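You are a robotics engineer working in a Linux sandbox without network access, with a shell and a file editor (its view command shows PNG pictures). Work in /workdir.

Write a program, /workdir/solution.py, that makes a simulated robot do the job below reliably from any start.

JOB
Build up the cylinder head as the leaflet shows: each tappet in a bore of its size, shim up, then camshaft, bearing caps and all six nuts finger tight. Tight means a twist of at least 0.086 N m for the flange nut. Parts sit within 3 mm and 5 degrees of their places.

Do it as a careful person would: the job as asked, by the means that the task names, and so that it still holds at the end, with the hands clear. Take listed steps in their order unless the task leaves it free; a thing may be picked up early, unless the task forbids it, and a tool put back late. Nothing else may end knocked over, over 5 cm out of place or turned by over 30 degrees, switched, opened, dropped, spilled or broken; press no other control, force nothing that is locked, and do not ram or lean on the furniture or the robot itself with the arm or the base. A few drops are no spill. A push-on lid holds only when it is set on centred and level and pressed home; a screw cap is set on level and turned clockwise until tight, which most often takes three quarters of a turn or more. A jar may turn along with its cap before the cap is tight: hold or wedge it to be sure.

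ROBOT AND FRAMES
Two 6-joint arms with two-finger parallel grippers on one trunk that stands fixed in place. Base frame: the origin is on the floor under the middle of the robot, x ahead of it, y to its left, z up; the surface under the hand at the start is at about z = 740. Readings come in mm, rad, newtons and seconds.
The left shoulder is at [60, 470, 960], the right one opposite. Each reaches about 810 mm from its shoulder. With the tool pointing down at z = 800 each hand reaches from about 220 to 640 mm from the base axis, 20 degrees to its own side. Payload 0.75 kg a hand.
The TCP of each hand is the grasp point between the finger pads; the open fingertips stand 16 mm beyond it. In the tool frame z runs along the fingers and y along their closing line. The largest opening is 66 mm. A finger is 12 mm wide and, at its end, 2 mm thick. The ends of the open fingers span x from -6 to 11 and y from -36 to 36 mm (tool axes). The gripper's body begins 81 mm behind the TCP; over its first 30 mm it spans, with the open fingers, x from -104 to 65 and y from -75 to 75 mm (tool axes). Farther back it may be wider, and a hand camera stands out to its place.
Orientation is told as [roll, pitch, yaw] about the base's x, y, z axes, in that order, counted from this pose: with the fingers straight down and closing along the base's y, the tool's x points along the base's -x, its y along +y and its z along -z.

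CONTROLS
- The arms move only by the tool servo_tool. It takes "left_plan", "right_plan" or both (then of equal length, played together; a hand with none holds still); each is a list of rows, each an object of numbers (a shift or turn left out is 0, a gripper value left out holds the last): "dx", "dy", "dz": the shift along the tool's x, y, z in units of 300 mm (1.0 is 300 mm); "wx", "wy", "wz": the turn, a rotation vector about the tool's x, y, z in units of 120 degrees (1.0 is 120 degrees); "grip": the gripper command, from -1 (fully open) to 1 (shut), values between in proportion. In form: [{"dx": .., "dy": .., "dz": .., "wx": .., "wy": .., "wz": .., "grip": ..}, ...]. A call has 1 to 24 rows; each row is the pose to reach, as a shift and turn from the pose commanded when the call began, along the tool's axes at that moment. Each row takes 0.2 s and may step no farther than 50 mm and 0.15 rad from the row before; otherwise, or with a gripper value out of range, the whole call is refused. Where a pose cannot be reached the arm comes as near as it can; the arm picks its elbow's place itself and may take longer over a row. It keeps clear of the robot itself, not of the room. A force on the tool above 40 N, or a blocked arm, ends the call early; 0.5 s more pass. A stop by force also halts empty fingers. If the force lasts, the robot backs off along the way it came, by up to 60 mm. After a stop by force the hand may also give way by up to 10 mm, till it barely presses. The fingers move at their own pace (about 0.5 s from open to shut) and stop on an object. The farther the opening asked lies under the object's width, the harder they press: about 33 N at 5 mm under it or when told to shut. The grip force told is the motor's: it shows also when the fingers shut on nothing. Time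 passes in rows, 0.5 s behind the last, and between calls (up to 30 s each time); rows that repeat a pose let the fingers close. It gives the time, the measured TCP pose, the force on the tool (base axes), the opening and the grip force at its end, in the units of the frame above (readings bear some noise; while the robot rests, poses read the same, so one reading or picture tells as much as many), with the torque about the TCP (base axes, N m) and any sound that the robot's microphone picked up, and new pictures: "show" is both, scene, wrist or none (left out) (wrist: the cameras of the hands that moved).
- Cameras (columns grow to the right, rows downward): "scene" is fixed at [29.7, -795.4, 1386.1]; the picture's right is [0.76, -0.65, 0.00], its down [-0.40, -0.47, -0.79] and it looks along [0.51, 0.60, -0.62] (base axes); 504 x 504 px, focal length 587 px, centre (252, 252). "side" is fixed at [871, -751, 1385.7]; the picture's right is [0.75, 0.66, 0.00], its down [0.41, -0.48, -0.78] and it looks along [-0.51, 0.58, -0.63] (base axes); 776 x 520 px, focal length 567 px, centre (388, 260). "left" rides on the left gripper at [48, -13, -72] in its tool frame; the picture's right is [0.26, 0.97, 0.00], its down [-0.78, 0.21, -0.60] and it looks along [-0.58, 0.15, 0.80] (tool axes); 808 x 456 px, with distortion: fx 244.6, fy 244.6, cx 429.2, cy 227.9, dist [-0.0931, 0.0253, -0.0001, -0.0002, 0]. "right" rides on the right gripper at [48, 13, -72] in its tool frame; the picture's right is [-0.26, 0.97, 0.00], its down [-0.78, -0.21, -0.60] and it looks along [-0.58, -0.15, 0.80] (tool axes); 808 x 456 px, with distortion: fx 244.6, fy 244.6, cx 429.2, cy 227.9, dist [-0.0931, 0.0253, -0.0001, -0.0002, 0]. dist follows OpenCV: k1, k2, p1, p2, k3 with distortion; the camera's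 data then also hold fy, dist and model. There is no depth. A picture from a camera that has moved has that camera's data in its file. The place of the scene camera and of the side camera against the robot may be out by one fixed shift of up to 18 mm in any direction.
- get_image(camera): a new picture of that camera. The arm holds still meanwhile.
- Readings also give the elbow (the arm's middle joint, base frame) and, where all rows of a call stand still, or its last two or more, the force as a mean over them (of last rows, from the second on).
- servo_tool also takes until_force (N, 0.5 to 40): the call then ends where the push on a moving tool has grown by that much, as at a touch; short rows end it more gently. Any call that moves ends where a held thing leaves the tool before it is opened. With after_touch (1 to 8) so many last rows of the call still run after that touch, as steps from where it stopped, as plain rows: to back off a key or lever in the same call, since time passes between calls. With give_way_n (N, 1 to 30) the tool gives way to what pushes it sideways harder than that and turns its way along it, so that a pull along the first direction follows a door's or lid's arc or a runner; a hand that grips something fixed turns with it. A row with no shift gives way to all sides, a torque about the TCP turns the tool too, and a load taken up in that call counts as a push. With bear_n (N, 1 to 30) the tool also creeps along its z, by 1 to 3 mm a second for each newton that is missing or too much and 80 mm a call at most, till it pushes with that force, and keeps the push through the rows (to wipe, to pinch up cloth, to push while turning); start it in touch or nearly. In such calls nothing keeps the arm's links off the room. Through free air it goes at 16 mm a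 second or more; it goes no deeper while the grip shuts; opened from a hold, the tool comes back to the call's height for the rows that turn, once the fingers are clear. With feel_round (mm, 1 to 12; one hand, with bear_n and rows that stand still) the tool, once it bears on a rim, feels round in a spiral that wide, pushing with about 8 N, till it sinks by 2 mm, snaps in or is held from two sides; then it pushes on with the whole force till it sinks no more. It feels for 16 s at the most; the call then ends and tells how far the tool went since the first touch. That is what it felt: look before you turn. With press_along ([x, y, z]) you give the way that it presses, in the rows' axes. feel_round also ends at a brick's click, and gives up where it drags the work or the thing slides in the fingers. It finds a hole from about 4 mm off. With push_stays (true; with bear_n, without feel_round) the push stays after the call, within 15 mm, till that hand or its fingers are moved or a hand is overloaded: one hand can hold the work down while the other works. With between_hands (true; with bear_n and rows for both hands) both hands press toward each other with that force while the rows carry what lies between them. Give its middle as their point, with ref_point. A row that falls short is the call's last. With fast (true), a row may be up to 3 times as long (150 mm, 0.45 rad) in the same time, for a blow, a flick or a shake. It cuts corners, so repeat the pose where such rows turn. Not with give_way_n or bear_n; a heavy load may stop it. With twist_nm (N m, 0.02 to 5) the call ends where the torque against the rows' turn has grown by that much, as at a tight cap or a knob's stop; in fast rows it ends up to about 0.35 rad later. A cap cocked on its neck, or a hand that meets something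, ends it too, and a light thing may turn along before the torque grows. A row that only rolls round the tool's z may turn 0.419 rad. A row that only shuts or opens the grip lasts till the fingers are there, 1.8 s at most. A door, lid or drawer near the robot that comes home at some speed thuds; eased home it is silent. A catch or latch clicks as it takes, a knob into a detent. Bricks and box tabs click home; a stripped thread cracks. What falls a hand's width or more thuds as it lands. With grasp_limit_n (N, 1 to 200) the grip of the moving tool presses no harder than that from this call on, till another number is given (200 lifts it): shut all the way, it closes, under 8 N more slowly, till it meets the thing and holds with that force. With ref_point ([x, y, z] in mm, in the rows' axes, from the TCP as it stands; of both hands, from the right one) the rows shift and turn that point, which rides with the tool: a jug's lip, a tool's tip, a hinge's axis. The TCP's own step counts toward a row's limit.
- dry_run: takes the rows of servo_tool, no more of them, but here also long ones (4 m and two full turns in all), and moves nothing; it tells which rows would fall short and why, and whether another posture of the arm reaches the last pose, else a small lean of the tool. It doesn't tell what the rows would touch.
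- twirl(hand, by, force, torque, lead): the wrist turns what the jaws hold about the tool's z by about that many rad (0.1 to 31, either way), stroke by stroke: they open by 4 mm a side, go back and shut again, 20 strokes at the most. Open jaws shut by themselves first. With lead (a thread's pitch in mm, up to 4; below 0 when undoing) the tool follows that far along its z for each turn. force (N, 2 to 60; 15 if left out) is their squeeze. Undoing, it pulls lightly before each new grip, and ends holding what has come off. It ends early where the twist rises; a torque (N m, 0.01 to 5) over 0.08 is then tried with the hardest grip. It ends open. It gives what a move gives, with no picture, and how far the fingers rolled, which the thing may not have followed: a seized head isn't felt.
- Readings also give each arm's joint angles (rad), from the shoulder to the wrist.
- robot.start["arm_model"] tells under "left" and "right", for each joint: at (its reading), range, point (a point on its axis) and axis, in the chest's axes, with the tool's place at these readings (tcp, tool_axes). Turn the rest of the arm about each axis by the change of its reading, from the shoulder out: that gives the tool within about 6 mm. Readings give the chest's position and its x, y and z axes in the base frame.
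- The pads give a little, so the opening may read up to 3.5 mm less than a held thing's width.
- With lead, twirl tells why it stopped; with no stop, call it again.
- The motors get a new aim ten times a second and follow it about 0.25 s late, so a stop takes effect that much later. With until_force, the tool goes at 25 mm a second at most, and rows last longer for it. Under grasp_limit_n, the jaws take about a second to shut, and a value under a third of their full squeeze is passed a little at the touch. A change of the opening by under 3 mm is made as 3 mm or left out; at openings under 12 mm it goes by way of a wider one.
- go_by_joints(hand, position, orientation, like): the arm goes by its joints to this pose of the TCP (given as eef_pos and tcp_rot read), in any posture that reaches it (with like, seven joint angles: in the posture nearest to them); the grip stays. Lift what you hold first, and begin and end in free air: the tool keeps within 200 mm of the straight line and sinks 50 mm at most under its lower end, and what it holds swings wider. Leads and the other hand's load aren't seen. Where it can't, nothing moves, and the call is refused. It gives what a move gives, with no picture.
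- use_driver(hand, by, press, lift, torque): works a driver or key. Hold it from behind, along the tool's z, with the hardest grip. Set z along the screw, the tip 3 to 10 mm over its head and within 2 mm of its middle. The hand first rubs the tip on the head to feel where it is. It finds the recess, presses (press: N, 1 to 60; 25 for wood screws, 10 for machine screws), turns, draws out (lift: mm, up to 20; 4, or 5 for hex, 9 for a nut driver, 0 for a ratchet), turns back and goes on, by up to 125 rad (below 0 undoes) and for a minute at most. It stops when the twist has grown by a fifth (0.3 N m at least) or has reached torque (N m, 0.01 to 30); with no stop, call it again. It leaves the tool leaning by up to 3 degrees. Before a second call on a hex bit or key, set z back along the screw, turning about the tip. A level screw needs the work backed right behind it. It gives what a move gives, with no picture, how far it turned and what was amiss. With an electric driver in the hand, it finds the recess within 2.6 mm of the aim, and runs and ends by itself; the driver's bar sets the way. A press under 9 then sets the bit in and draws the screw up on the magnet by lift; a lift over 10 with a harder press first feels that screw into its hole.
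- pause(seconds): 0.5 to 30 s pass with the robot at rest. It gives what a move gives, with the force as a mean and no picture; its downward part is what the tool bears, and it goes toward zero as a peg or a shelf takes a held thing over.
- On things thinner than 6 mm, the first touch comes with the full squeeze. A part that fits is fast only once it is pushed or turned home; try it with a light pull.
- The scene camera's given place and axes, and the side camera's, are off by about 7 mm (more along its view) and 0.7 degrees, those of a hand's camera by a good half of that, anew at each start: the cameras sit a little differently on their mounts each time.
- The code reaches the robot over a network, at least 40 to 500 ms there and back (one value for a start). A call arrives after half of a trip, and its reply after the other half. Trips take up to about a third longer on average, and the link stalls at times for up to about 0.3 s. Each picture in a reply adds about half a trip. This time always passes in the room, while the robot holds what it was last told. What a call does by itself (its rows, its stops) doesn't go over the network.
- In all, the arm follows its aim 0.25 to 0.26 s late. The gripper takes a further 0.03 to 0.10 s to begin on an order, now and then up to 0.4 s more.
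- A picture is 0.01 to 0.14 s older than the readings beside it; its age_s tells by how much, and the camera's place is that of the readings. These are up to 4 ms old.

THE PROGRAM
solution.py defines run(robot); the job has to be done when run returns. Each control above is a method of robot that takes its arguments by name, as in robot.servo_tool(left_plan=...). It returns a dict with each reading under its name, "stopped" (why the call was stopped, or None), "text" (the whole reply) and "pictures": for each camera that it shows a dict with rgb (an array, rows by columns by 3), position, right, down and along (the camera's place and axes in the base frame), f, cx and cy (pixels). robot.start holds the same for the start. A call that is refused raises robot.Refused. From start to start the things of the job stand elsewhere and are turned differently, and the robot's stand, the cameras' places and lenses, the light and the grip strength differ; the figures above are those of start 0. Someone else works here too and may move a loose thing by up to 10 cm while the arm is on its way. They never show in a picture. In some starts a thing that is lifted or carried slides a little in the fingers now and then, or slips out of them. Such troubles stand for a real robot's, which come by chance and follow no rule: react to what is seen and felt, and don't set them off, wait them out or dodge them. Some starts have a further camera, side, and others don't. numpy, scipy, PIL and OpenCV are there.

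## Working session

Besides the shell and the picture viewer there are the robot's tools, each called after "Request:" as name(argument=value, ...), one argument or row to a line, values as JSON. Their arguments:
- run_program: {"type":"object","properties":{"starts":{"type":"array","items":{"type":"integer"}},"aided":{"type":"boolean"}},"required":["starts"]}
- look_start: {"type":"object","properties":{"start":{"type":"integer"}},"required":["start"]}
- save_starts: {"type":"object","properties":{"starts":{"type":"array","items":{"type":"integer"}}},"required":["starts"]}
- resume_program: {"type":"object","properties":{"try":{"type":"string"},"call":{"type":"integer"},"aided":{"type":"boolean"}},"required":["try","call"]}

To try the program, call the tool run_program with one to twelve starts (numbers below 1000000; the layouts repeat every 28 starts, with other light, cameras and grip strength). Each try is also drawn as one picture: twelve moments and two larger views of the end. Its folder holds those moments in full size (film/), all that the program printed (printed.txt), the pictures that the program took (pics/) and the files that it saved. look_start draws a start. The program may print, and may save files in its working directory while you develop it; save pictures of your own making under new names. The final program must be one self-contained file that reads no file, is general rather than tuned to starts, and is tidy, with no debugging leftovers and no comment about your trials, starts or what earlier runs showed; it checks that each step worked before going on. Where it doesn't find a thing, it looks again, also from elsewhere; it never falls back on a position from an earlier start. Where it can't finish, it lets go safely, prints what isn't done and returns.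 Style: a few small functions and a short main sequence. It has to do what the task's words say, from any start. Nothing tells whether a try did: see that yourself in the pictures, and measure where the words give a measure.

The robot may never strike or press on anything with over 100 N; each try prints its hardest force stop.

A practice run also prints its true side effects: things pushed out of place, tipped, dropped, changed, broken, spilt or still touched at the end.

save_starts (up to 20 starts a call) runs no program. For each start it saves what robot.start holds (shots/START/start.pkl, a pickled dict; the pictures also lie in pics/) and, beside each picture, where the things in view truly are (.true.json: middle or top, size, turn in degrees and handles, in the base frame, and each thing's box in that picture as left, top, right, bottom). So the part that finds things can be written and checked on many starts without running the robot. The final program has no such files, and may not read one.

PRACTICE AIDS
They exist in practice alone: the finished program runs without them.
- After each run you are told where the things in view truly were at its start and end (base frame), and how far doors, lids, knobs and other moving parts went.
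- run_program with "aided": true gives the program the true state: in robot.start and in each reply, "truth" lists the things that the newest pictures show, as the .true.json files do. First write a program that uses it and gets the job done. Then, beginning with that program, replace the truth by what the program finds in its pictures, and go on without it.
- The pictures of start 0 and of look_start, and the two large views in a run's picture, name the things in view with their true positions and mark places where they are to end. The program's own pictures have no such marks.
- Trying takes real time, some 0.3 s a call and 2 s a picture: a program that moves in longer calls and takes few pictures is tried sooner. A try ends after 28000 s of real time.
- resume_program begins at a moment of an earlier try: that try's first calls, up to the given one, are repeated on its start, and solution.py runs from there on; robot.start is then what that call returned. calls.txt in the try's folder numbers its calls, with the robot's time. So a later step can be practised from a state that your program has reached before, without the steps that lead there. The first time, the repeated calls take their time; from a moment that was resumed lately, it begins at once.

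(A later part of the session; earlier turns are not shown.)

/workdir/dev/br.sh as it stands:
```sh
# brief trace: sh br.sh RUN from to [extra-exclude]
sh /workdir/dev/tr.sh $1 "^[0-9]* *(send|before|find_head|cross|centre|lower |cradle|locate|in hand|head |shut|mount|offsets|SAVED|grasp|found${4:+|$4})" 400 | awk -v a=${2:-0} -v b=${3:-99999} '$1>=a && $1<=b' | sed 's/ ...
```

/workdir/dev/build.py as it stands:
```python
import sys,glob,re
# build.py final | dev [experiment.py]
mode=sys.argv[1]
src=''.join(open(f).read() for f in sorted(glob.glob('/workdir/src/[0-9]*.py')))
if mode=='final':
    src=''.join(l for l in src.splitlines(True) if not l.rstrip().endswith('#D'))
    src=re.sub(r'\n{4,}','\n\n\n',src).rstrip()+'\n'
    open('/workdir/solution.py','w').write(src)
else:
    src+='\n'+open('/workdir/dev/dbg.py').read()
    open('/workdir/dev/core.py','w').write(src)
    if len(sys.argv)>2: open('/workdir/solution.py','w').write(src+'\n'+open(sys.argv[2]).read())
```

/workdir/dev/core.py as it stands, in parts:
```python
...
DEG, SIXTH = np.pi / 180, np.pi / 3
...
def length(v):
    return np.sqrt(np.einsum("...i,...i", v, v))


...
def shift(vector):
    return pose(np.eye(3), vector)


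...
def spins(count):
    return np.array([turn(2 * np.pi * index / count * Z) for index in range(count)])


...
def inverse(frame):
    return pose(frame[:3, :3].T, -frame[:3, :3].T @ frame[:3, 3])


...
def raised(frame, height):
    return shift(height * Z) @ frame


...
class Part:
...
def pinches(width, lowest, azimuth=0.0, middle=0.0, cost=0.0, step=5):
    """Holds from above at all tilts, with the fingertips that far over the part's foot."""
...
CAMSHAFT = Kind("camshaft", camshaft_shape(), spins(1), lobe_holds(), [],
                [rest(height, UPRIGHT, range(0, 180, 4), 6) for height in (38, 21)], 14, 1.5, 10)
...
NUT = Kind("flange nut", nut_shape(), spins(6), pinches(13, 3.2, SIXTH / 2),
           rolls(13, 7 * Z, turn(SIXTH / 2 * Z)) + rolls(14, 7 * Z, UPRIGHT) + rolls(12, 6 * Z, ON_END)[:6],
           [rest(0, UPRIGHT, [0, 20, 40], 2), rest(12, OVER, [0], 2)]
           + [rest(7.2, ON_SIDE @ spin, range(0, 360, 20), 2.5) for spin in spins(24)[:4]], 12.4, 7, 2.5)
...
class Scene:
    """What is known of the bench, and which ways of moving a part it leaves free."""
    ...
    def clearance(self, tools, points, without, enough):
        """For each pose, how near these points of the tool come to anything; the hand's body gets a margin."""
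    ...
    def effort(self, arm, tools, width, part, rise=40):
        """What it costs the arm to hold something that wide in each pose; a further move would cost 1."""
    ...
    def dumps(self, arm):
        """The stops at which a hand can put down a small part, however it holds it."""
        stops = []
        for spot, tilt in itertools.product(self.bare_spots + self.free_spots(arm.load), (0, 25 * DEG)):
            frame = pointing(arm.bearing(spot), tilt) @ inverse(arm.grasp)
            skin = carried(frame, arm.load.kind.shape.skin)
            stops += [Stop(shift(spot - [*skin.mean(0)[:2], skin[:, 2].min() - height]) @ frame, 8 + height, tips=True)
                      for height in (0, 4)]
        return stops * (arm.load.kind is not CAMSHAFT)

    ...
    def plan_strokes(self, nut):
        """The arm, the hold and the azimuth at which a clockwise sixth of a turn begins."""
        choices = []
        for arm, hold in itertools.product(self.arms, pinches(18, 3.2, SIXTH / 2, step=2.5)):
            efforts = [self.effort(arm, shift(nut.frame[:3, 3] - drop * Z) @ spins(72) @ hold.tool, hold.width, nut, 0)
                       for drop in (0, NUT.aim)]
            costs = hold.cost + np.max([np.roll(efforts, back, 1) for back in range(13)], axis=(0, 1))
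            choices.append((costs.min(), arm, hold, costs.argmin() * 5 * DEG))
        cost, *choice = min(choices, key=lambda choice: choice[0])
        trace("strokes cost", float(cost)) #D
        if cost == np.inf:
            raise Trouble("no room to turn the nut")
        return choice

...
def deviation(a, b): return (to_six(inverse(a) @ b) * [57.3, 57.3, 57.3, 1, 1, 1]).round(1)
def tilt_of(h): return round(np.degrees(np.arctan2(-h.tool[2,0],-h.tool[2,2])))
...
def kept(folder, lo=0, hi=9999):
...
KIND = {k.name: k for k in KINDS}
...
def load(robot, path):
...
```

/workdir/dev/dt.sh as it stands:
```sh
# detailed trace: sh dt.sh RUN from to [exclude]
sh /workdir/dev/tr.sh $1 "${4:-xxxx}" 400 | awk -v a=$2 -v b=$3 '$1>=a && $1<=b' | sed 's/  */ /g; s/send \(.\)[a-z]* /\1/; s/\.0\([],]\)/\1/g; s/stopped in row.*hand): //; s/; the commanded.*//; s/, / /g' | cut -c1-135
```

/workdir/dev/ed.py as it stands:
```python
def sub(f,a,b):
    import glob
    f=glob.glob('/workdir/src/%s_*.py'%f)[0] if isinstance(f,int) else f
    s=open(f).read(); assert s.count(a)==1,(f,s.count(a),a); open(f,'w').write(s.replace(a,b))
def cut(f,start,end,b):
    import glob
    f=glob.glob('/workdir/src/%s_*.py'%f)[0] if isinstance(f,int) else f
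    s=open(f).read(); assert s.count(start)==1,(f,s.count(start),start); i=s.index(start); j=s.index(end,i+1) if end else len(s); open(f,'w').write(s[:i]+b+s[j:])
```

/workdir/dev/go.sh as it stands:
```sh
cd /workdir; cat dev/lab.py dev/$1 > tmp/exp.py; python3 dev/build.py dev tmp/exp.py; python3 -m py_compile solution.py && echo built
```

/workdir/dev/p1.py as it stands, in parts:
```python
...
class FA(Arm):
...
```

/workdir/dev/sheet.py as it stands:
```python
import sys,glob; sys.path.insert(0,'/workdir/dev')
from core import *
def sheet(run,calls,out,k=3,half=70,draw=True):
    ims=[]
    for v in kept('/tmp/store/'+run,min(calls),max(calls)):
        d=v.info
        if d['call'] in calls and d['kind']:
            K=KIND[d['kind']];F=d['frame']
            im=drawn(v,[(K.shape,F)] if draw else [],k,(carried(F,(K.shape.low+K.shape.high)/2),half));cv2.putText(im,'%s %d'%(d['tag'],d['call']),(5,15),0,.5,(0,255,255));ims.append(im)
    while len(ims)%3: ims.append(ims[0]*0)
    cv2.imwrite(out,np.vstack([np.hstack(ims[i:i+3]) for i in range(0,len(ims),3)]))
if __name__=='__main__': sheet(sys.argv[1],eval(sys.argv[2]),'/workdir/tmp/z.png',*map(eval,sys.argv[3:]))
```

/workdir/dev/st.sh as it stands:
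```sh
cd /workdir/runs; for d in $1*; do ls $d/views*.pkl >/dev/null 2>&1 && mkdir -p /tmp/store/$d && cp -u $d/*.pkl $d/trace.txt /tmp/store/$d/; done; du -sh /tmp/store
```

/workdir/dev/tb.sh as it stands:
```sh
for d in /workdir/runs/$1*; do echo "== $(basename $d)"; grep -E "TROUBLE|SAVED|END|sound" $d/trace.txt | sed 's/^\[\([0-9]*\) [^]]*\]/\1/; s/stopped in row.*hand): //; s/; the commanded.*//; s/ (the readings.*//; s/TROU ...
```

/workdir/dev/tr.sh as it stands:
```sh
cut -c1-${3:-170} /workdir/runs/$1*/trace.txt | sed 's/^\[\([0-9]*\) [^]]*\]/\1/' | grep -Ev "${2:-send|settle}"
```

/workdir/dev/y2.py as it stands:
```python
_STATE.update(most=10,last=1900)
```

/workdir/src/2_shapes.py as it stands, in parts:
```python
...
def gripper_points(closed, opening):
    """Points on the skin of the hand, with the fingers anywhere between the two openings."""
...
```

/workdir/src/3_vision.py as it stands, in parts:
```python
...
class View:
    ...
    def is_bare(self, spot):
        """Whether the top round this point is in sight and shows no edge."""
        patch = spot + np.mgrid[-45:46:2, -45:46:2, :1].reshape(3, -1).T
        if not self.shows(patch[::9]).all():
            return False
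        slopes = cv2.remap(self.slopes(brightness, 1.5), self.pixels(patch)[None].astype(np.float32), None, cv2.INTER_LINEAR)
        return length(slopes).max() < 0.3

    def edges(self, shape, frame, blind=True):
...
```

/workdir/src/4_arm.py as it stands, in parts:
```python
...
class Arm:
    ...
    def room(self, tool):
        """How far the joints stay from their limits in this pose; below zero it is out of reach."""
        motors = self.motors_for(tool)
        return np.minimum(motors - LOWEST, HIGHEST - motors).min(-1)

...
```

```bash
cd /workdir && cat > tmp/e.py <<'E'
from ed import *
sub(6,'''tilt) @ inverse(arm.grasp)''','''tilt) @ inverse(arm.hold.tool)''')
E
dev/py ../tmp/e.py && python3 dev/build.py dev && sh dev/br.sh 028_start32 925 956 | tail; cat > tmp/a.py <<'E'
from p1 import *
d=pickle.load(open('/tmp/store/028_start32/seat12.pkl','rb'))
v=kept('/tmp/store/028_start32',950,960)[-1]
arms=[FA('left'),FA('right')]
for a,x in zip(arms,d['arms']): a.offsets=x['offsets']
S=Scene(arms,d['head']);S.cradle=d['cradle']
for n,F in v.info['parts']: S.parts.append(Part(KIND[n],F));print(n,deviation(S.head,F))
nut=min(S.parts,key=lambda p:length(p.frame[:3,3]-v.info['guess'][:3,3]))
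for a in arms:
  for hold in pinches(18, 3.2, SIXTH / 2, step=10):
    o=''
    for drop in (0,7):
        T=shift(nut.frame[:3, 3] - drop * Z) @ spins(72) @ hold.tool
        r=a.room(T);g=S.clearance(T,gripper_points(18,23),nut,2.8)
        o+=''.join('r' if x<=0 else 'g' if y<=.3 else '.' for x,y in zip(r,g))+' '
    print(a.side[0],'%3d'%tilt_of(hold),o)
E
dev/py ../tmp/a.py
```

```text
935 STOP seat [420.5 -104.9 867.6] lean 0.0 0 hand 10.0
951 lowered [0.1 0.2 0 -0 -0.5 2.3]
954 inspect (60, 1.0) [-0.3 0.2 -1.1 0.5 0.3 4.6] T[427, -102, 876] 0
954 strokes cost inf
954 TROUBLE no room to turn the nut
955 strokes cost inf
955 TROUBLE no room to turn the nut
956 strokes cost inf
956 TROUBLE no room to turn the nut
large tappet [  0.1   0.3  -0.  -66.2   0.2 -15.8]
large tappet [ -0.2   0.4   9.9  25.9   0.  -16.5]
small tappet [ -0.8   0.5 169.9 -25.5   0.2 -17.3]
small tappet [  -0.5   -0.9   -0.  -117.5   -0.2  -16.7]
small tappet [ -0.1   0.6  -4.9  65.9  -0.2 -15. ]
bearing cap [ -0.   -0.1 178.9 -91.8  -0.1  29.6]
bearing cap [ -0.2   0.3 179.6   0.1  -0.8  28.8]
bearing cap [ -0.9   0.5 179.8  92.1   0.7  29.3]
flange nut [  -0.     0.   -69.  -407.3   60.5  -70.4]
flange nut [ -0.1  -0.3  72.2   0.  -23.3  48.8]
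flange nut [   0.4   -0.5 -152.   -91.8  -22.8   48.2]
flange nut [ -0.4   0.   58.9 -92.   23.6  53.5]
flange nut [  0.2  -0.1  22.1  91.6 -23.4  47.7]
flange nut [  -0.     0.   -67.2 -413.6   14.1  -70.4]
large tappet [ -0.2   0.4   4.9 118.    0.1 -16.7]
camshaft [ 2.3  0.4  0.  -0.6 -0.1 29.7]
l -40 rrrrrrrrr.........rr.........rrrrrrrrrrrrrrrrrrrrrrrrrrrrrrrrrrrrrrrrrrr rrrrrrrrrgggggggggrrgggggg...rrrrrrrrrrrrrrrrrrrrrrrrrrrrrrrrrrrrrrrrrrr 
l -30 rrrrrrrrrrrr.....rrrr.....rrrrrrrrrrrrrrrrrrrrrrrrrrrrrrrrrrrrrrrrrrrrrr rrrrrrrrrrrggggggrrrrgggggrrrrrrrrrrrrrrrrrrrrrrrrrrrrrrrrrrrrrrrrrrrrrr 
l -20 rrrrrrrrrrrrrrrrrrrrrrrrrrrrrrrrrrrrrrrrrrrrrrrrrrrrrrrrrrrrrrrrrrrrrrrr rrrrrrrrrrrrrrrrrrrrrrrrrrrrrrrrrrrrrrrrrrrrrrrrrrrrrrrrrrrrrrrrrrrrrrrr 
l -10 rrrrrrrrrrrrrrrrrrrrrrrrrrrrrrrrrrrrrrrrrrrrrrrrrrrrrrrrrrrrrrrrrrrrrrrr rrrrrrrrrrrrrrrrrrrrrrrrrrrrrrrrrrrrrrrrrrrrrrrrrrrrrrrrrrrrrrrrrrrrrrrr 
l   0 rrrrrrrrrrrrrrrrrrrrrrrrrrrrrrrrrrrrrrrrrrrrrrrrrrrrrrrrrrrrrrrrrrrrrrrr rrrrrrrrrrrrrrrrrrrrrrrrrrrrrrrrrrrrrrrrrrrrrrrrrrrrrrrrrrrrrrrrrrrrrrrr 
l  10 rrrrrrrrrrrrrrrrrrrrrrrrrrrrrrrrrrrrrrrrrrrrrrrrrrrrrrrrrrrrrrrrrrrrrrrr rrrrrrrrrrrrrrrrrrrrrrrrrrrrrrrrrrrrrrrrrrrrrrrrrrrrrrrrrrrrrrrrrrrrrrrr 
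l  20 rrrrrrrrrrrrrrrrrrrrrrrrrrrrrrrrrrrrrrrrrrrrrrrrrrrrrrrrrrrrrrrrrrrrrrrr rrrrrrrrrrrrrrrrrrrrrrrrrrrrrrrrrrrrrrrrrrrrrrrrrrrrrrrrrrrrrrrrrrrrrrrr 
l  30 rrrrrrrrrrrrrrrrrrrrrrrrrrrrrrrrrrrrrrrrrrrrrrrr.............rrrrrrrrrrr rrrrrrrrrrrrrrrrrrrrrrrrrrrrrrrrrrrrrrrrrrrrrrrrggggggggggggggrrrrrrrrrr 
l  40 rrrrrrrrrrrrrrrrrrrrrrrrrrrrrrrrrrrrrrrrrrrrr...................rrrrrrrr rrrrrrrrrrrrrrrrrrrrrrrrrrrrrrrrrrrrrrrrrrrrrggggggggggggggggg...rrrrrrr 
l  50 rrrrrrrrrrrrrrrrrrrrrrrrrrrrrrrrrrrrrrrrrrrr......................rrrrrr rrrrrrrrrrrrrrrrrrrrrrrrrrrrrrrrrrrrrrrrrrrrggggggggggggggggggg...rrrrrr 
l  60 rrrrrrrrrrrrrrrrrrrrrrrrrrrrrrrrrrrrrrrrrrrggggg.g...rrrr.........rrrrrr rrrrrrrrrrrrrrrrrrrrrrrrrrrrrrrrrrrrrrrrrrrggggggggggrrrrgggggggg.rrrrrr 
l  70 rrrrrrrrrrrrrrrrrrrrrrrrrrrrrrrrrrrrrrrrrrrgggggggggg.rr......ggggrrrrrr rrrrrrrrrrrrrrrrrrrrrrrrrrrrrrrrrrrrrrrrrrrrggggggggggrrggggggggggrrrrrr 
r -40 rrrrrrrrrrrrrrr......................rrrrrr.....................rrrrrrrr rrrrrrrrrrrrrrrggggggggggg......ggggrrrrrrrgggggggggggggggggggggrrrrrrrr 
r -30 rrrrrrrrrrrrr.........................rrr.........................rrrrrr rrrrrrrrrrrrgggggggggggggg.....gggggggrrrgggggggggggggggggggggggg..rrrrr 
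r -20 ......................................rrr............................... gggggggggggggggggggggggggg.....gggggggrrrgggggggggggggggggggggggg.....gg 
r -10 .....................................rrrrr.............................. gggggggggggggggggggg...gggg....ggggggrrrrr.ggggggggggggggggggggggg...ggg 
r   0 ....................................rrrrrr.............................. gggggggggggggggggggggggggggggg.gggggrrrrrrgggggggggggggggggggggggg.ggggg 
r  10 ....................................rrrrrr.............................. g......ggggggggggggggggggggggg...gggrrrrrrgggggggggggggg...gggg....ggggg 
r  20 ....................................rrrrrr.............................. ggg...ggggggggggggggggggggggg.....ggrrrrrrgggggggggggggggggggg.....ggggg 
r  30 ...............................rrrrrrrrrrrrrrrrr........................ ggggggggggggggggggggggggggggg..rrrrrrrrrrrrrrrrrgggggggggggggg.....ggggg 
r  40 .rrrrr......................rrrrrrrrrrrrrrrrrrrrrrr..................... rrrrrrrgggggggggggggggggggggrrrrrrrrrrrrrrrrrrrrrrrggggggggggg.....ggggg 
r  50 rrrrrrr....................rrrrrrrrrrrrrrrrrrrrrrrrrr................... rrrrrrrggggggggggggggggggggrrrrrrrrrrrrrrrrrrrrrrrrrggggggggggg.....gggg 
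r  60 ...rr.....................rrrrrrrrrrrrrrrrrrrrrrrrrrrr.................. ggrrrgggggggggggggggggggggrrrrrrrrrrrrrrrrrrrrrrrrrrrrggggggggggg.....gg 
r  70 ..rrrr...................rrrrrrrrrrrrrrrrrrrrrrrrrrrrrr.......ggggggggg. grrrrrrgggggggggggggggggrrrrrrrrrrrrrrrrrrrrrrrrrrrrrrrggggggggggggggggg 
```

```bash
cd /workdir && cat > tmp/e.py <<'E'
from ed import *
sub(6,'''        choices = []
        for arm, hold in itertools.product(self.arms, pinches(18, 3.2, SIXTH / 2, step=2.5)):
            efforts = [self.effort(arm, shift(nut.frame[:3, 3] - drop * Z) @ spins(72) @ hold.tool, hold.width, nut, 0)
                       for drop in (0, NUT.aim)]
''','''        choices, frames = [], shift((self.head @ nut.seat.frame)[:3, 3]) @ spins(72)
        for arm, hold in itertools.product(self.arms, pinches(18, 3.2, SIXTH / 2, step=2.5)):
            efforts = [self.effort(arm, raised(frames @ hold.tool, height), hold.width, nut, 0) for height in (0, NUT.aim)]
''')
sub(7,'''            return False
        return not (part.kind''','''            return False
        if part.kind not in (CAMSHAFT, NUT):
            part.frame = home
        return not (part.kind''')
E
dev/py ../tmp/e.py && sh dev/go.sh y2.py
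```

```text
built
```

Request:
run_program(
  starts=[57,60,67,68,77,80,62,63],
  aided=true,
)

```text
start 57: the program crashed; ended at 1312 s after 475 calls; force stops 3, the hardest at 50 N; side effects: none; picture: runs/035_start57/film.png
truly, at the start (base frame, mm): large tappet middle [408.0, 280.0, 757.0], turned -100.0 degrees; small tappet middle [396.0, 211.0, 757.0], turned -100.0 degrees; large tappet middle [335.0, 222.0, 757.0], turned -100.0 degrees; small tappet middle [469.0, 269.0, 757.0], turned -100.0 degrees; large tappet middle [347.0, 291.0, 757.0], turned -100.0 degrees; small tappet middle [457.0, 200.0, 757.0], turned -100.0 degrees; camshaft middle [543.0, -148.0, 763.0], turned -94.0 degrees; bearing cap middle [450.0, -435.0, 754.0], turned -118.0 degrees; bearing cap middle [422.0, -486.0, 754.0], turned -118.0 degrees; bearing cap middle [395.0, -537.0, 754.0], turned -118.0 degrees; flange nut middle [380.0, -397.0, 750.0], turned -118.0 degrees; flange nut middle [340.0, -375.0, 750.0], turned -118.0 degrees; flange nut middle [353.0, -448.0, 750.0], turned -118.0 degrees; flange nut middle [312.0, -426.0, 750.0], turned -118.0 degrees; flange nut middle [325.0, -499.0, 750.0], turned -118.0 degrees; flange nut middle [285.0, -478.0, 750.0], turned -118.0 degrees
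truly, at the end (base frame, mm): large tappet middle [400.0, -84.0, 811.0], turned 121.0 degrees; small tappet middle [400.0, -136.0, 811.0], turned -14.0 degrees; large tappet middle [400.0, -176.0, 811.0], turned -115.0 degrees; small tappet middle [400.0, -44.0, 811.0], turned 61.0 degrees; large tappet middle [400.0, 8.0, 811.0], turned 20.0 degrees; small tappet middle [400.0, -228.0, 811.0], turned -95.0 degrees; camshaft middle [426.0, -487.0, 776.0], turned -97.0 degrees; bearing cap middle [471.0, -447.0, 754.0], turned -136.0 degrees; bearing cap middle [419.0, -554.0, 754.0], turned -115.0 degrees; bearing cap middle [384.0, -561.0, 754.0], turned -121.0 degrees; flange nut middle [374.0, -407.0, 750.0], turned -118.0 degrees; flange nut middle [334.0, -386.0, 750.0], turned -116.0 degrees; flange nut middle [348.0, -459.0, 750.0], turned -116.0 degrees; flange nut middle [308.0, -437.0, 750.0], turned -116.0 degrees; flange nut middle [322.0, -511.0, 750.0], turned -117.0 degrees; flange nut middle [281.0, -489.0, 750.0], turned -115.0 degrees
too many troubles

start 60: the program crashed; ended at 1301 s after 744 calls; force stops 0; side effects: ch cap2 is still touched; picture: runs/035_start60/film.png
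truly, at the start (base frame, mm): large tappet middle [489.0, 311.0, 757.0], turned -124.0 degrees; small tappet middle [450.0, 253.0, 757.0], turned -124.0 degrees; large tappet middle [398.0, 288.0, 757.0], turned -124.0 degrees; small tappet middle [540.0, 277.0, 757.0], turned -124.0 degrees; large tappet middle [438.0, 346.0, 757.0], turned -124.0 degrees; small tappet middle [501.0, 219.0, 757.0], turned -124.0 degrees; camshaft middle [455.0, -244.0, 763.0], turned 175.0 degrees; bearing cap middle [528.0, -318.0, 754.0], turned -97.0 degrees; bearing cap middle [521.0, -375.0, 754.0], turned -97.0 degrees; bearing cap middle [513.0, -433.0, 754.0], turned -97.0 degrees; flange nut middle [450.0, -307.0, 750.0], turned -97.0 degrees; flange nut middle [404.0, -301.0, 750.0], turned -97.0 degrees; flange nut middle [442.0, -365.0, 750.0], turned -97.0 degrees; flange nut middle [397.0, -359.0, 750.0], turned -97.0 degrees; flange nut middle [435.0, -422.0, 750.0], turned -97.0 degrees; flange nut middle [389.0, -417.0, 750.0], turned -97.0 degrees
truly, at the end (base frame, mm): large tappet middle [450.0, 16.0, 811.0], turned -110.0 degrees; small tappet middle [450.0, -36.0, 811.0], turned -176.0 degrees; large tappet middle [450.0, -76.0, 811.0], turned -70.0 degrees; small tappet middle [450.0, 56.0, 811.0], turned -10.0 degrees; large tappet middle [450.0, 108.0, 811.0], turned -37.0 degrees; small tappet middle [450.0, -128.0, 811.0], turned -104.0 degrees; camshaft middle [450.0, 9.0, 842.0], turned -90.0 degrees; bearing cap middle [450.0, -103.0, 853.0], turned -90.0 degrees; bearing cap middle [450.0, -10.0, 853.0], turned 89.0 degrees; bearing cap middle [594.0, -473.0, 787.0], turned 57.0 degrees; flange nut middle [450.0, -307.0, 750.0], turned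 -97.0 degrees; flange nut middle [404.0, -301.0, 750.0], turned -97.0 degrees; flange nut middle [442.0, -365.0, 750.0], turned -97.0 degrees; flange nut middle [397.0, -359.0, 750.0], turned -97.0 degrees; flange nut middle [435.0, -422.0, 750.0], turned -97.0 degrees; flange nut middle [389.0, -416.0, 750.0], turned -97.0 degrees
too many troubles

start 67: the program crashed; ended at 1696 s after 630 calls; force stops 1, the hardest at 50 N; side effects: none; picture: runs/035_start67/film.png
truly, at the start (base frame, mm): large tappet middle [531.0, 259.0, 757.0], turned -71.0 degrees; small tappet middle [554.0, 193.0, 757.0], turned -71.0 degrees; large tappet middle [496.0, 173.0, 757.0], turned -71.0 degrees; small tappet middle [590.0, 279.0, 757.0], turned -71.0 degrees; large tappet middle [473.0, 239.0, 757.0], turned -71.0 degrees; small tappet middle [613.0, 213.0, 757.0], turned -71.0 degrees; camshaft middle [458.0, -117.0, 780.0], turned -91.0 degrees; bearing cap middle [628.0, -371.0, 754.0], turned -98.0 degrees; bearing cap middle [620.0, -429.0, 754.0], turned -98.0 degrees; bearing cap middle [612.0, -486.0, 754.0], turned -98.0 degrees; flange nut middle [550.0, -361.0, 750.0], turned -98.0 degrees; flange nut middle [504.0, -355.0, 750.0], turned -98.0 degrees; flange nut middle [542.0, -418.0, 750.0], turned -98.0 degrees; flange nut middle [496.0, -412.0, 750.0], turned -98.0 degrees; flange nut middle [534.0, -476.0, 750.0], turned -98.0 degrees; flange nut middle [488.0, -469.0, 750.0], turned -98.0 degrees
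truly, at the end (base frame, mm): large tappet middle [600.0, 8.0, 811.0], turned -163.0 degrees; small tappet middle [600.0, -228.0, 811.0], turned 19.0 degrees; large tappet middle [600.0, -176.0, 811.0], turned 178.0 degrees; small tappet middle [590.0, 279.0, 757.0], turned -71.0 degrees; large tappet middle [600.0, -84.0, 811.0], turned 22.0 degrees; small tappet middle [600.0, -136.0, 811.0], turned -54.0 degrees; camshaft middle [458.0, -117.0, 780.0], turned -91.0 degrees; bearing cap middle [628.0, -371.0, 754.0], turned -98.0 degrees; bearing cap middle [620.0, -429.0, 754.0], turned -98.0 degrees; bearing cap middle [612.0, -486.0, 754.0], turned -98.0 degrees; flange nut middle [550.0, -361.0, 750.0], turned -98.0 degrees; flange nut middle [504.0, -355.0, 750.0], turned -98.0 degrees; flange nut middle [542.0, -418.0, 750.0], turned -98.0 degrees; flange nut middle [496.0, -412.0, 750.0], turned -98.0 degrees; flange nut middle [534.0, -476.0, 750.0], turned -98.0 degrees; flange nut middle [488.0, -469.0, 750.0], turned -98.0 degrees
too many troubles

start 68: the program ran to its end; ended at 1943 s after 669 calls; force stops 0; side effects: none; picture: runs/035_start68/film.png
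truly, at the start (base frame, mm): large tappet middle [539.0, 359.0, 757.0], turned -70.0 degrees; small tappet middle [562.0, 293.0, 757.0], turned -70.0 degrees; large tappet middle [504.0, 272.0, 757.0], turned -70.0 degrees; small tappet middle [597.0, 379.0, 757.0], turned -70.0 degrees; large tappet middle [480.0, 338.0, 757.0], turned -70.0 degrees; small tappet middle [621.0, 313.0, 757.0], turned -70.0 degrees; camshaft middle [413.0, 6.0, 780.0], turned -95.0 degrees; bearing cap middle [681.0, -296.0, 754.0], turned -122.0 degrees; bearing cap middle [650.0, -345.0, 754.0], turned -122.0 degrees; bearing cap middle [619.0, -394.0, 754.0], turned -122.0 degrees; flange nut middle [615.0, -254.0, 750.0], turned -122.0 degrees; flange nut middle [576.0, -229.0, 750.0], turned -122.0 degrees; flange nut middle [584.0, -303.0, 750.0], turned -122.0 degrees; flange nut middle [545.0, -278.0, 750.0], turned -122.0 degrees; flange nut middle [553.0, -352.0, 750.0], turned -122.0 degrees; flange nut middle [514.0, -327.0, 750.0], turned -122.0 degrees
truly, at the end (base frame, mm): large tappet middle [600.0, 108.0, 811.0], turned -55.0 degrees; small tappet middle [600.0, -128.0, 811.0], turned -84.0 degrees; large tappet middle [600.0, -76.0, 811.0], turned -49.0 degrees; small tappet middle [597.0, 379.0, 757.0], turned -70.0 degrees; large tappet middle [600.0, 16.0, 811.0], turned 176.0 degrees; small tappet middle [568.0, 35.0, 827.0], turned -110.0 degrees; camshaft middle [413.0, 6.0, 780.0], turned -95.0 degrees; bearing cap middle [681.0, -296.0, 754.0], turned -122.0 degrees; bearing cap middle [650.0, -345.0, 754.0], turned -122.0 degrees; bearing cap middle [619.0, -394.0, 754.0], turned -122.0 degrees; flange nut middle [615.0, -254.0, 750.0], turned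 -122.0 degrees; flange nut middle [576.0, -229.0, 750.0], turned -122.0 degrees; flange nut middle [584.0, -303.0, 750.0], turned -122.0 degrees; flange nut middle [545.0, -278.0, 750.0], turned -122.0 degrees; flange nut middle [553.0, -352.0, 750.0], turned -122.0 degrees; flange nut middle [514.0, -327.0, 750.0], turned -122.0 degrees
Stopped: a small tappet is nowhere to be seen. Not done: small tappet, small tappet, camshaft, bearing cap, bearing cap, bearing cap, flange nut, flange nut, flange nut, flange nut, flange nut, flange nut

start 77: the program ran to its end; ended at 2769 s after 1332 calls; force stops 1, the hardest at 40 N; side effects: none; picture: runs/035_start77/film.png
truly, at the start (base frame, mm): large tappet middle [633.0, 400.0, 757.0], turned -96.0 degrees; small tappet middle [625.0, 331.0, 757.0], turned -96.0 degrees; large tappet middle [564.0, 338.0, 757.0], turned -96.0 degrees; small tappet middle [695.0, 393.0, 757.0], turned -96.0 degrees; large tappet middle [572.0, 407.0, 757.0], turned -96.0 degrees; small tappet middle [687.0, 324.0, 757.0], turned -96.0 degrees; camshaft middle [464.0, 7.0, 780.0], turned -91.0 degrees; bearing cap middle [610.0, -254.0, 754.0], turned -101.0 degrees; bearing cap middle [599.0, -311.0, 754.0], turned -101.0 degrees; bearing cap middle [588.0, -368.0, 754.0], turned -101.0 degrees; flange nut middle [533.0, -239.0, 750.0], turned -101.0 degrees; flange nut middle [488.0, -230.0, 750.0], turned -101.0 degrees; flange nut middle [522.0, -296.0, 750.0], turned -101.0 degrees; flange nut middle [477.0, -287.0, 750.0], turned -101.0 degrees; flange nut middle [511.0, -353.0, 750.0], turned -101.0 degrees; flange nut middle [466.0, -344.0, 750.0], turned -101.0 degrees
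truly, at the end (base frame, mm): large tappet middle [600.0, 66.0, 811.0], turned -110.0 degrees; small tappet middle [600.0, -78.0, 811.0], turned -114.0 degrees; large tappet middle [600.0, -26.0, 811.0], turned 175.0 degrees; small tappet middle [600.0, 106.0, 811.0], turned -127.0 degrees; large tappet middle [600.0, 158.0, 811.0], turned 153.0 degrees; small tappet middle [600.0, 14.0, 811.0], turned -49.0 degrees; camshaft middle [600.0, 59.0, 842.0], turned -90.0 degrees; bearing cap middle [600.0, -53.0, 852.0], turned -90.0 degrees; bearing cap middle [600.0, 40.0, 852.0], turned 90.0 degrees; bearing cap middle [601.0, 132.0, 852.0], turned 90.0 degrees; flange nut middle [623.0, -52.0, 868.0], turned -48.0 degrees; flange nut middle [623.0, 40.0, 868.0], turned -78.0 degrees; flange nut middle [623.0, 132.0, 868.0], turned -70.0 degrees; flange nut middle [577.0, -52.0, 868.0], turned 167.0 degrees; flange nut middle [577.0, 40.0, 868.0], turned 1.0 degrees; flange nut middle [577.0, 132.0, 868.0], turned -128.0 degrees

start 80: the program ran to its end; ended at 2602 s after 1172 calls; force stops 0; side effects: none; picture: runs/035_start80/film.png
truly, at the start (base frame, mm): large tappet middle [446.0, 215.0, 757.0], turned -78.0 degrees; small tappet middle [461.0, 146.0, 757.0], turned -78.0 degrees; large tappet middle [400.0, 133.0, 757.0], turned -78.0 degrees; small tappet middle [507.0, 227.0, 757.0], turned -78.0 degrees; large tappet middle [386.0, 202.0, 757.0], turned -78.0 degrees; small tappet middle [521.0, 159.0, 757.0], turned -78.0 degrees; camshaft middle [284.0, -154.0, 780.0], turned -103.0 degrees; bearing cap middle [513.0, -390.0, 754.0], turned -95.0 degrees; bearing cap middle [508.0, -447.0, 754.0], turned -95.0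 degrees; bearing cap middle [503.0, -505.0, 754.0], turned -95.0 degrees; flange nut middle [434.0, -383.0, 750.0], turned -95.0 degrees; flange nut middle [388.0, -379.0, 750.0], turned -95.0 degrees; flange nut middle [429.0, -440.0, 750.0], turned -95.0 degrees; flange nut middle [383.0, -436.0, 750.0], turned -95.0 degrees; flange nut middle [424.0, -498.0, 750.0], turned -95.0 degrees; flange nut middle [378.0, -494.0, 750.0], turned -95.0 degrees
truly, at the end (base frame, mm): large tappet middle [450.0, -42.0, 811.0], turned -44.0 degrees; small tappet middle [450.0, -278.0, 811.0], turned -144.0 degrees; large tappet middle [450.0, -226.0, 811.0], turned 161.0 degrees; small tappet middle [450.0, -94.0, 811.0], turned 125.0 degrees; large tappet middle [450.0, -134.0, 811.0], turned -35.0 degrees; small tappet middle [450.0, -186.0, 811.0], turned -129.0 degrees; camshaft middle [450.0, -142.0, 842.0], turned -90.0 degrees; bearing cap middle [450.0, -252.0, 852.0], turned -90.0 degrees; bearing cap middle [450.0, -159.0, 852.0], turned -90.0 degrees; bearing cap middle [450.0, -68.0, 852.0], turned -90.0 degrees; flange nut middle [473.0, -252.0, 868.0], turned 20.0 degrees; flange nut middle [473.0, -160.0, 868.0], turned 58.0 degrees; flange nut middle [473.0, -68.0, 868.0], turned 179.0 degrees; flange nut middle [427.0, -252.0, 868.0], turned 19.0 degrees; flange nut middle [427.0, -68.0, 868.0], turned 170.0 degrees; flange nut middle [427.0, -160.0, 868.0], turned 19.0 degrees

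start 62: the program ran to its end; ended at 2934 s after 1184 calls; force stops 0; side effects: none; picture: runs/035_start62/film.png
truly, at the start (base frame, mm): large tappet middle [633.0, 299.0, 757.0], turned -83.0 degrees; small tappet middle [642.0, 229.0, 757.0], turned -83.0 degrees; large tappet middle [581.0, 221.0, 757.0], turned -83.0 degrees; small tappet middle [695.0, 307.0, 757.0], turned -83.0 degrees; large tappet middle [572.0, 291.0, 757.0], turned -83.0 degrees; small tappet middle [704.0, 237.0, 757.0], turned -83.0 degrees; camshaft middle [374.0, -35.0, 780.0], turned -99.0 degrees; bearing cap middle [599.0, -361.0, 754.0], turned -99.0 degrees; bearing cap middle [591.0, -418.0, 754.0], turned -99.0 degrees; bearing cap middle [582.0, -476.0, 754.0], turned -99.0 degrees; flange nut middle [521.0, -349.0, 750.0], turned -99.0 degrees; flange nut middle [476.0, -342.0, 750.0], turned -99.0 degrees; flange nut middle [513.0, -406.0, 750.0], turned -99.0 degrees; flange nut middle [467.0, -400.0, 750.0], turned -99.0 degrees; flange nut middle [504.0, -464.0, 750.0], turned -99.0 degrees; flange nut middle [459.0, -457.0, 750.0], turned -99.0 degrees
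truly, at the end (base frame, mm): large tappet middle [550.0, 58.0, 811.0], turned -157.0 degrees; small tappet middle [550.0, -178.0, 811.0], turned -47.0 degrees; large tappet middle [550.0, -126.0, 811.0], turned -68.0 degrees; small tappet middle [550.0, 6.0, 811.0], turned -71.0 degrees; large tappet middle [550.0, -34.0, 811.0], turned -75.0 degrees; small tappet middle [550.0, -86.0, 811.0], turned -45.0 degrees; camshaft middle [550.0, -41.0, 842.0], turned -90.0 degrees; bearing cap middle [550.0, -152.0, 852.0], turned -90.0 degrees; bearing cap middle [550.0, -61.0, 852.0], turned -90.0 degrees; bearing cap middle [550.0, 31.0, 852.0], turned -90.0 degrees; flange nut middle [573.0, -152.0, 868.0], turned -123.0 degrees; flange nut middle [573.0, -60.0, 868.0], turned -177.0 degrees; flange nut middle [573.0, 32.0, 868.0], turned 8.0 degrees; flange nut middle [527.0, -152.0, 868.0], turned 168.0 degrees; flange nut middle [527.0, -60.0, 868.0], turned -3.0 degrees; flange nut middle [527.0, 32.0, 868.0], turned -2.0 degrees

start 63: the program ran to its end; ended at 2675 s after 1131 calls; force stops 0; side effects: none; picture: runs/035_start63/film.png
truly, at the start (base frame, mm): large tappet middle [388.0, 378.0, 757.0], turned -80.0 degrees; small tappet middle [401.0, 309.0, 757.0], turned -80.0 degrees; large tappet middle [340.0, 298.0, 757.0], turned -80.0 degrees; small tappet middle [449.0, 389.0, 757.0], turned -80.0 degrees; large tappet middle [327.0, 367.0, 757.0], turned -80.0 degrees; small tappet middle [462.0, 320.0, 757.0], turned -80.0 degrees; camshaft middle [365.0, 62.0, 780.0], turned -89.0 degrees; bearing cap middle [527.0, -175.0, 754.0], turned -72.0 degrees; bearing cap middle [546.0, -230.0, 754.0], turned -72.0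 degrees; bearing cap middle [564.0, -285.0, 754.0], turned -72.0 degrees; flange nut middle [452.0, -200.0, 750.0], turned -72.0 degrees; flange nut middle [409.0, -215.0, 750.0], turned -72.0 degrees; flange nut middle [471.0, -255.0, 750.0], turned -72.0 degrees; flange nut middle [427.0, -270.0, 750.0], turned -72.0 degrees; flange nut middle [489.0, -310.0, 750.0], turned -72.0 degrees; flange nut middle [445.0, -325.0, 750.0], turned -72.0 degrees
truly, at the end (base frame, mm): large tappet middle [500.0, 66.0, 811.0], turned 29.0 degrees; small tappet middle [500.0, -78.0, 811.0], turned -123.0 degrees; large tappet middle [500.0, -26.0, 811.0], turned 21.0 degrees; small tappet middle [500.0, 106.0, 811.0], turned -104.0 degrees; large tappet middle [500.0, 158.0, 811.0], turned 30.0 degrees; small tappet middle [500.0, 14.0, 811.0], turned -127.0 degrees; camshaft middle [500.0, 58.0, 842.0], turned -90.0 degrees; bearing cap middle [499.0, -51.0, 852.0], turned -90.0 degrees; bearing cap middle [501.0, 39.0, 852.0], turned 90.0 degrees; bearing cap middle [500.0, 132.0, 852.0], turned 90.0 degrees; flange nut middle [523.0, -52.0, 868.0], turned 14.0 degrees; flange nut middle [523.0, 40.0, 868.0], turned 14.0 degrees; flange nut middle [523.0, 132.0, 868.0], turned -7.0 degrees; flange nut middle [477.0, -52.0, 868.0], turned 158.0 degrees; flange nut middle [477.0, 40.0, 868.0], turned -106.0 degrees; flange nut middle [477.0, 132.0, 868.0], turned 24.0 degrees
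```

```bash
cd /workdir && sh dev/st.sh 035 && sh dev/tb.sh 035
```

```text
1.9G	/tmp/store
== 035_start57
#f #0 #1 #2 #3 #4 #5 [375 TROUBLE no room to lift the camshaft] [379 force on the tool passed its limit at 40 N] [385 force on the tool passed its limit at 40 N] [397 force on the tool passed its limit at 50 N] [401 TROUBLE no room to lift the camshaft] [403 TROUBLE no room to lift the camshaft] [405 TROUBLE no room to lift the camshaft] [412 !! sound ['heard: thud']] [412 held thing left the tool] [436 camshaft has turned] [443 camshaft is not where it was] [474 !! sound ['heard: thud']] [474 held thing left the tool] 
== 035_start60
#f #0 #1 #2 #3 #4 #5 #6 #7 #8 [583 bearing cap has slid in the fingers] [588 bearing cap has slid in the fingers] [725 bearing cap would not go down] [729 bearing cap has slid in the fingers] [732 bearing cap has slid in the fingers] [736 bearing cap has slid in the fingers] [739 bearing cap has slid in the fingers] [740 TROUBLE no room for the hand with the bearing cap] [741 TROUBLE no room for the hand with the bearing cap] [742 TROUBLE no room for the hand with the bearing cap] [743 TROUBLE no room for the hand with the bearing cap] 
== 035_start62
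#f [99 fingers missed the large tappet] #0 #1 #2 #3 #4 #5 #6 #7 #8 #9 [626 flange nut has turned] #10 #11 [832 flange nut has slid in the fingers] #12 #13 #14 #15 [1184 END 0] 
== 035_start63
#f #0 #1 #2 #3 #4 #5 #6 #7 #8 #9 #10 #11 #12 #13 #14 [1036 fingers missed the flange nut] [1058 flange nut has slid in the fingers] #15 [1131 END 0] 
== 035_start67
#f #0 [207 fingers missed the large tappet] [208 TROUBLE no way to bring the large tappet to its place] [270 fingers missed the large tappet] [271 TROUBLE no way to bring the large tappet to its place] [342 TROUBLE no way to bring the large tappet to its place] [361 TROUBLE no way to bring the large tappet to its place] [372 TROUBLE no way to bring the large tappet to its place] [383 TROUBLE no way to bring the large tappet to its place] [402 TROUBLE no way to bring the large tappet to its place] #1 #2 [492 force on the tool passed its limit at 50 N] #3 #4 [629 fingers missed the small tappet] 
== 035_start68
#f #0 #1 #2 [206 small tappet is not where it was] #3 [301 small tappet is not where it was] [317 small tappet is not where it was] [332 small tappet is not where it was] [347 small tappet is not where it was] [362 small tappet is not where it was] [379 small tappet is not where it was] [665 TROUBLE a small tappet is nowhere to be seen] [669 END 12] 
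== 035_start77
#f #0 #1 #2 #3 #4 #5 #6 #7 #8 #9 #10 [667 flange nut has turned] [730 flange nut has slid in the fingers] [801 force on the tool passed its limit at 40 N] #11 #12 #13 #14 [1218 flange nut has slid in the fingers] #15 [1332 END 0] 
== 035_start80
#f #0 #1 #2 #3 #4 [277 small tappet is not where it was] #5 #6 #7 #8 #9 #10 [784 flange nut is not tight] #11 #12 #13 #14 #15 [1172 END 0] 
```

```bash
cd /workdir && sh dev/br.sh 035_start68 195 335 | head -40; sh dev/dt.sh 035_start68 290 303 "send" ; dev/py sheet.py 035_start68 "(206,301,317,332)" 3 50 
```

```text
196 lowered [0.3 1.2 0 -1.3 0.3 0.2]
198 PLAN small tappet [567.2 38.8 812] right 1.82 tilt -40 
206 LOST small tappet [567.2 38.8 812] T[570, 32, 827] 0
206 TROUBLE the small tappet is not where it was
215 LOST small tappet [569.1 35.8 811.9] T[570, 32, 827] 0
216 IDENTIFIED (53, 0.9) 18.24 [568.3 36 826.3] 0.74 T[570, 32, 827] 0
216 PLAN small tappet [568.1 36 812.8] right 1.94 tilt 45 
231 STOP seat [599.9 -124.4 804.6] lean 0.0 0 hand 43.63 45.0
248 lowered [1 1.8 0.5 0.2 -0 0.1]
251 inspect (58, 0.81) [-0.4 0 -0 -0.3 -0 -0.5] T[600, -128, 811] 0
251 PLAN small tappet [617.9 317.6 741.5] left 3.29 tilt -25 
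267 STOP relay [566.3 39.6 811.9] lean 0.0 0 hand 25.02 25.0
291 lowered [0.2 -0 0.2 -1.1 0.1 0.3]
293 PLAN small tappet [566.7 39 812] right 1.88 tilt -40 
301 LOST small tappet [566.7 39 812] T[568, 35, 827] 0
301 TROUBLE the small tappet is not where it was
310 LOST small tappet [566.9 40.1 812.4] T[568, 35, 827] 0
311 IDENTIFIED (92, 1.0) 31.75 [567.5 39 825.6] 0.56 T[568, 35, 827] 0
311 PLAN small tappet [567.4 39.1 812.1] right 1.89 tilt -40 
317 LOST small tappet [567.4 39.1 812.1] T[568, 35, 827] 0
317 TROUBLE the small tappet is not where it was
325 LOST small tappet [567.1 39.3 812.3] T[568, 35, 827] 0
326 IDENTIFIED (94, 1.0) 34.14 [566.8 39.2 825.9] 0.43 T[568, 35, 827] 0
326 PLAN small tappet [566.7 39.3 812.4] right 1.88 tilt -40 
332 LOST small tappet [566.7 39.3 812.4] T[568, 35, 827] 0
332 TROUBLE the small tappet is not where it was
291 in hand (72 1.0) [1 -0 0.5 0.2 -0.1 0.5] w 26.9 lean 0.44 TRUE [568 36 828] yaw -110.0 tilt 0 off [-1.2 3. -2.7]
291 head (221 0.77) [0.3 0 -0.1 -0.2 0.6 -0.3]
291 lowered [0.2 -0 0.2 -1.1 0.1 0.3]
293 PLAN small tappet [566.7 39 812] right 1.88 tilt -40 
293 cross left 900 [330 430 1030]
296 cross right 900 [557.4 33.6 886.8]
301 locate (18 0.25) [0 0 0 -0.9 0.4 -1]
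301 LOST small tappet [566.7 39 812] TRUE [568 35 827] yaw -110.0 tilt 0 off [-1.3 4. -1.5]
301 TROUBLE the small tappet is not where it was
302 cross right 900 [330 -430 1030]
```

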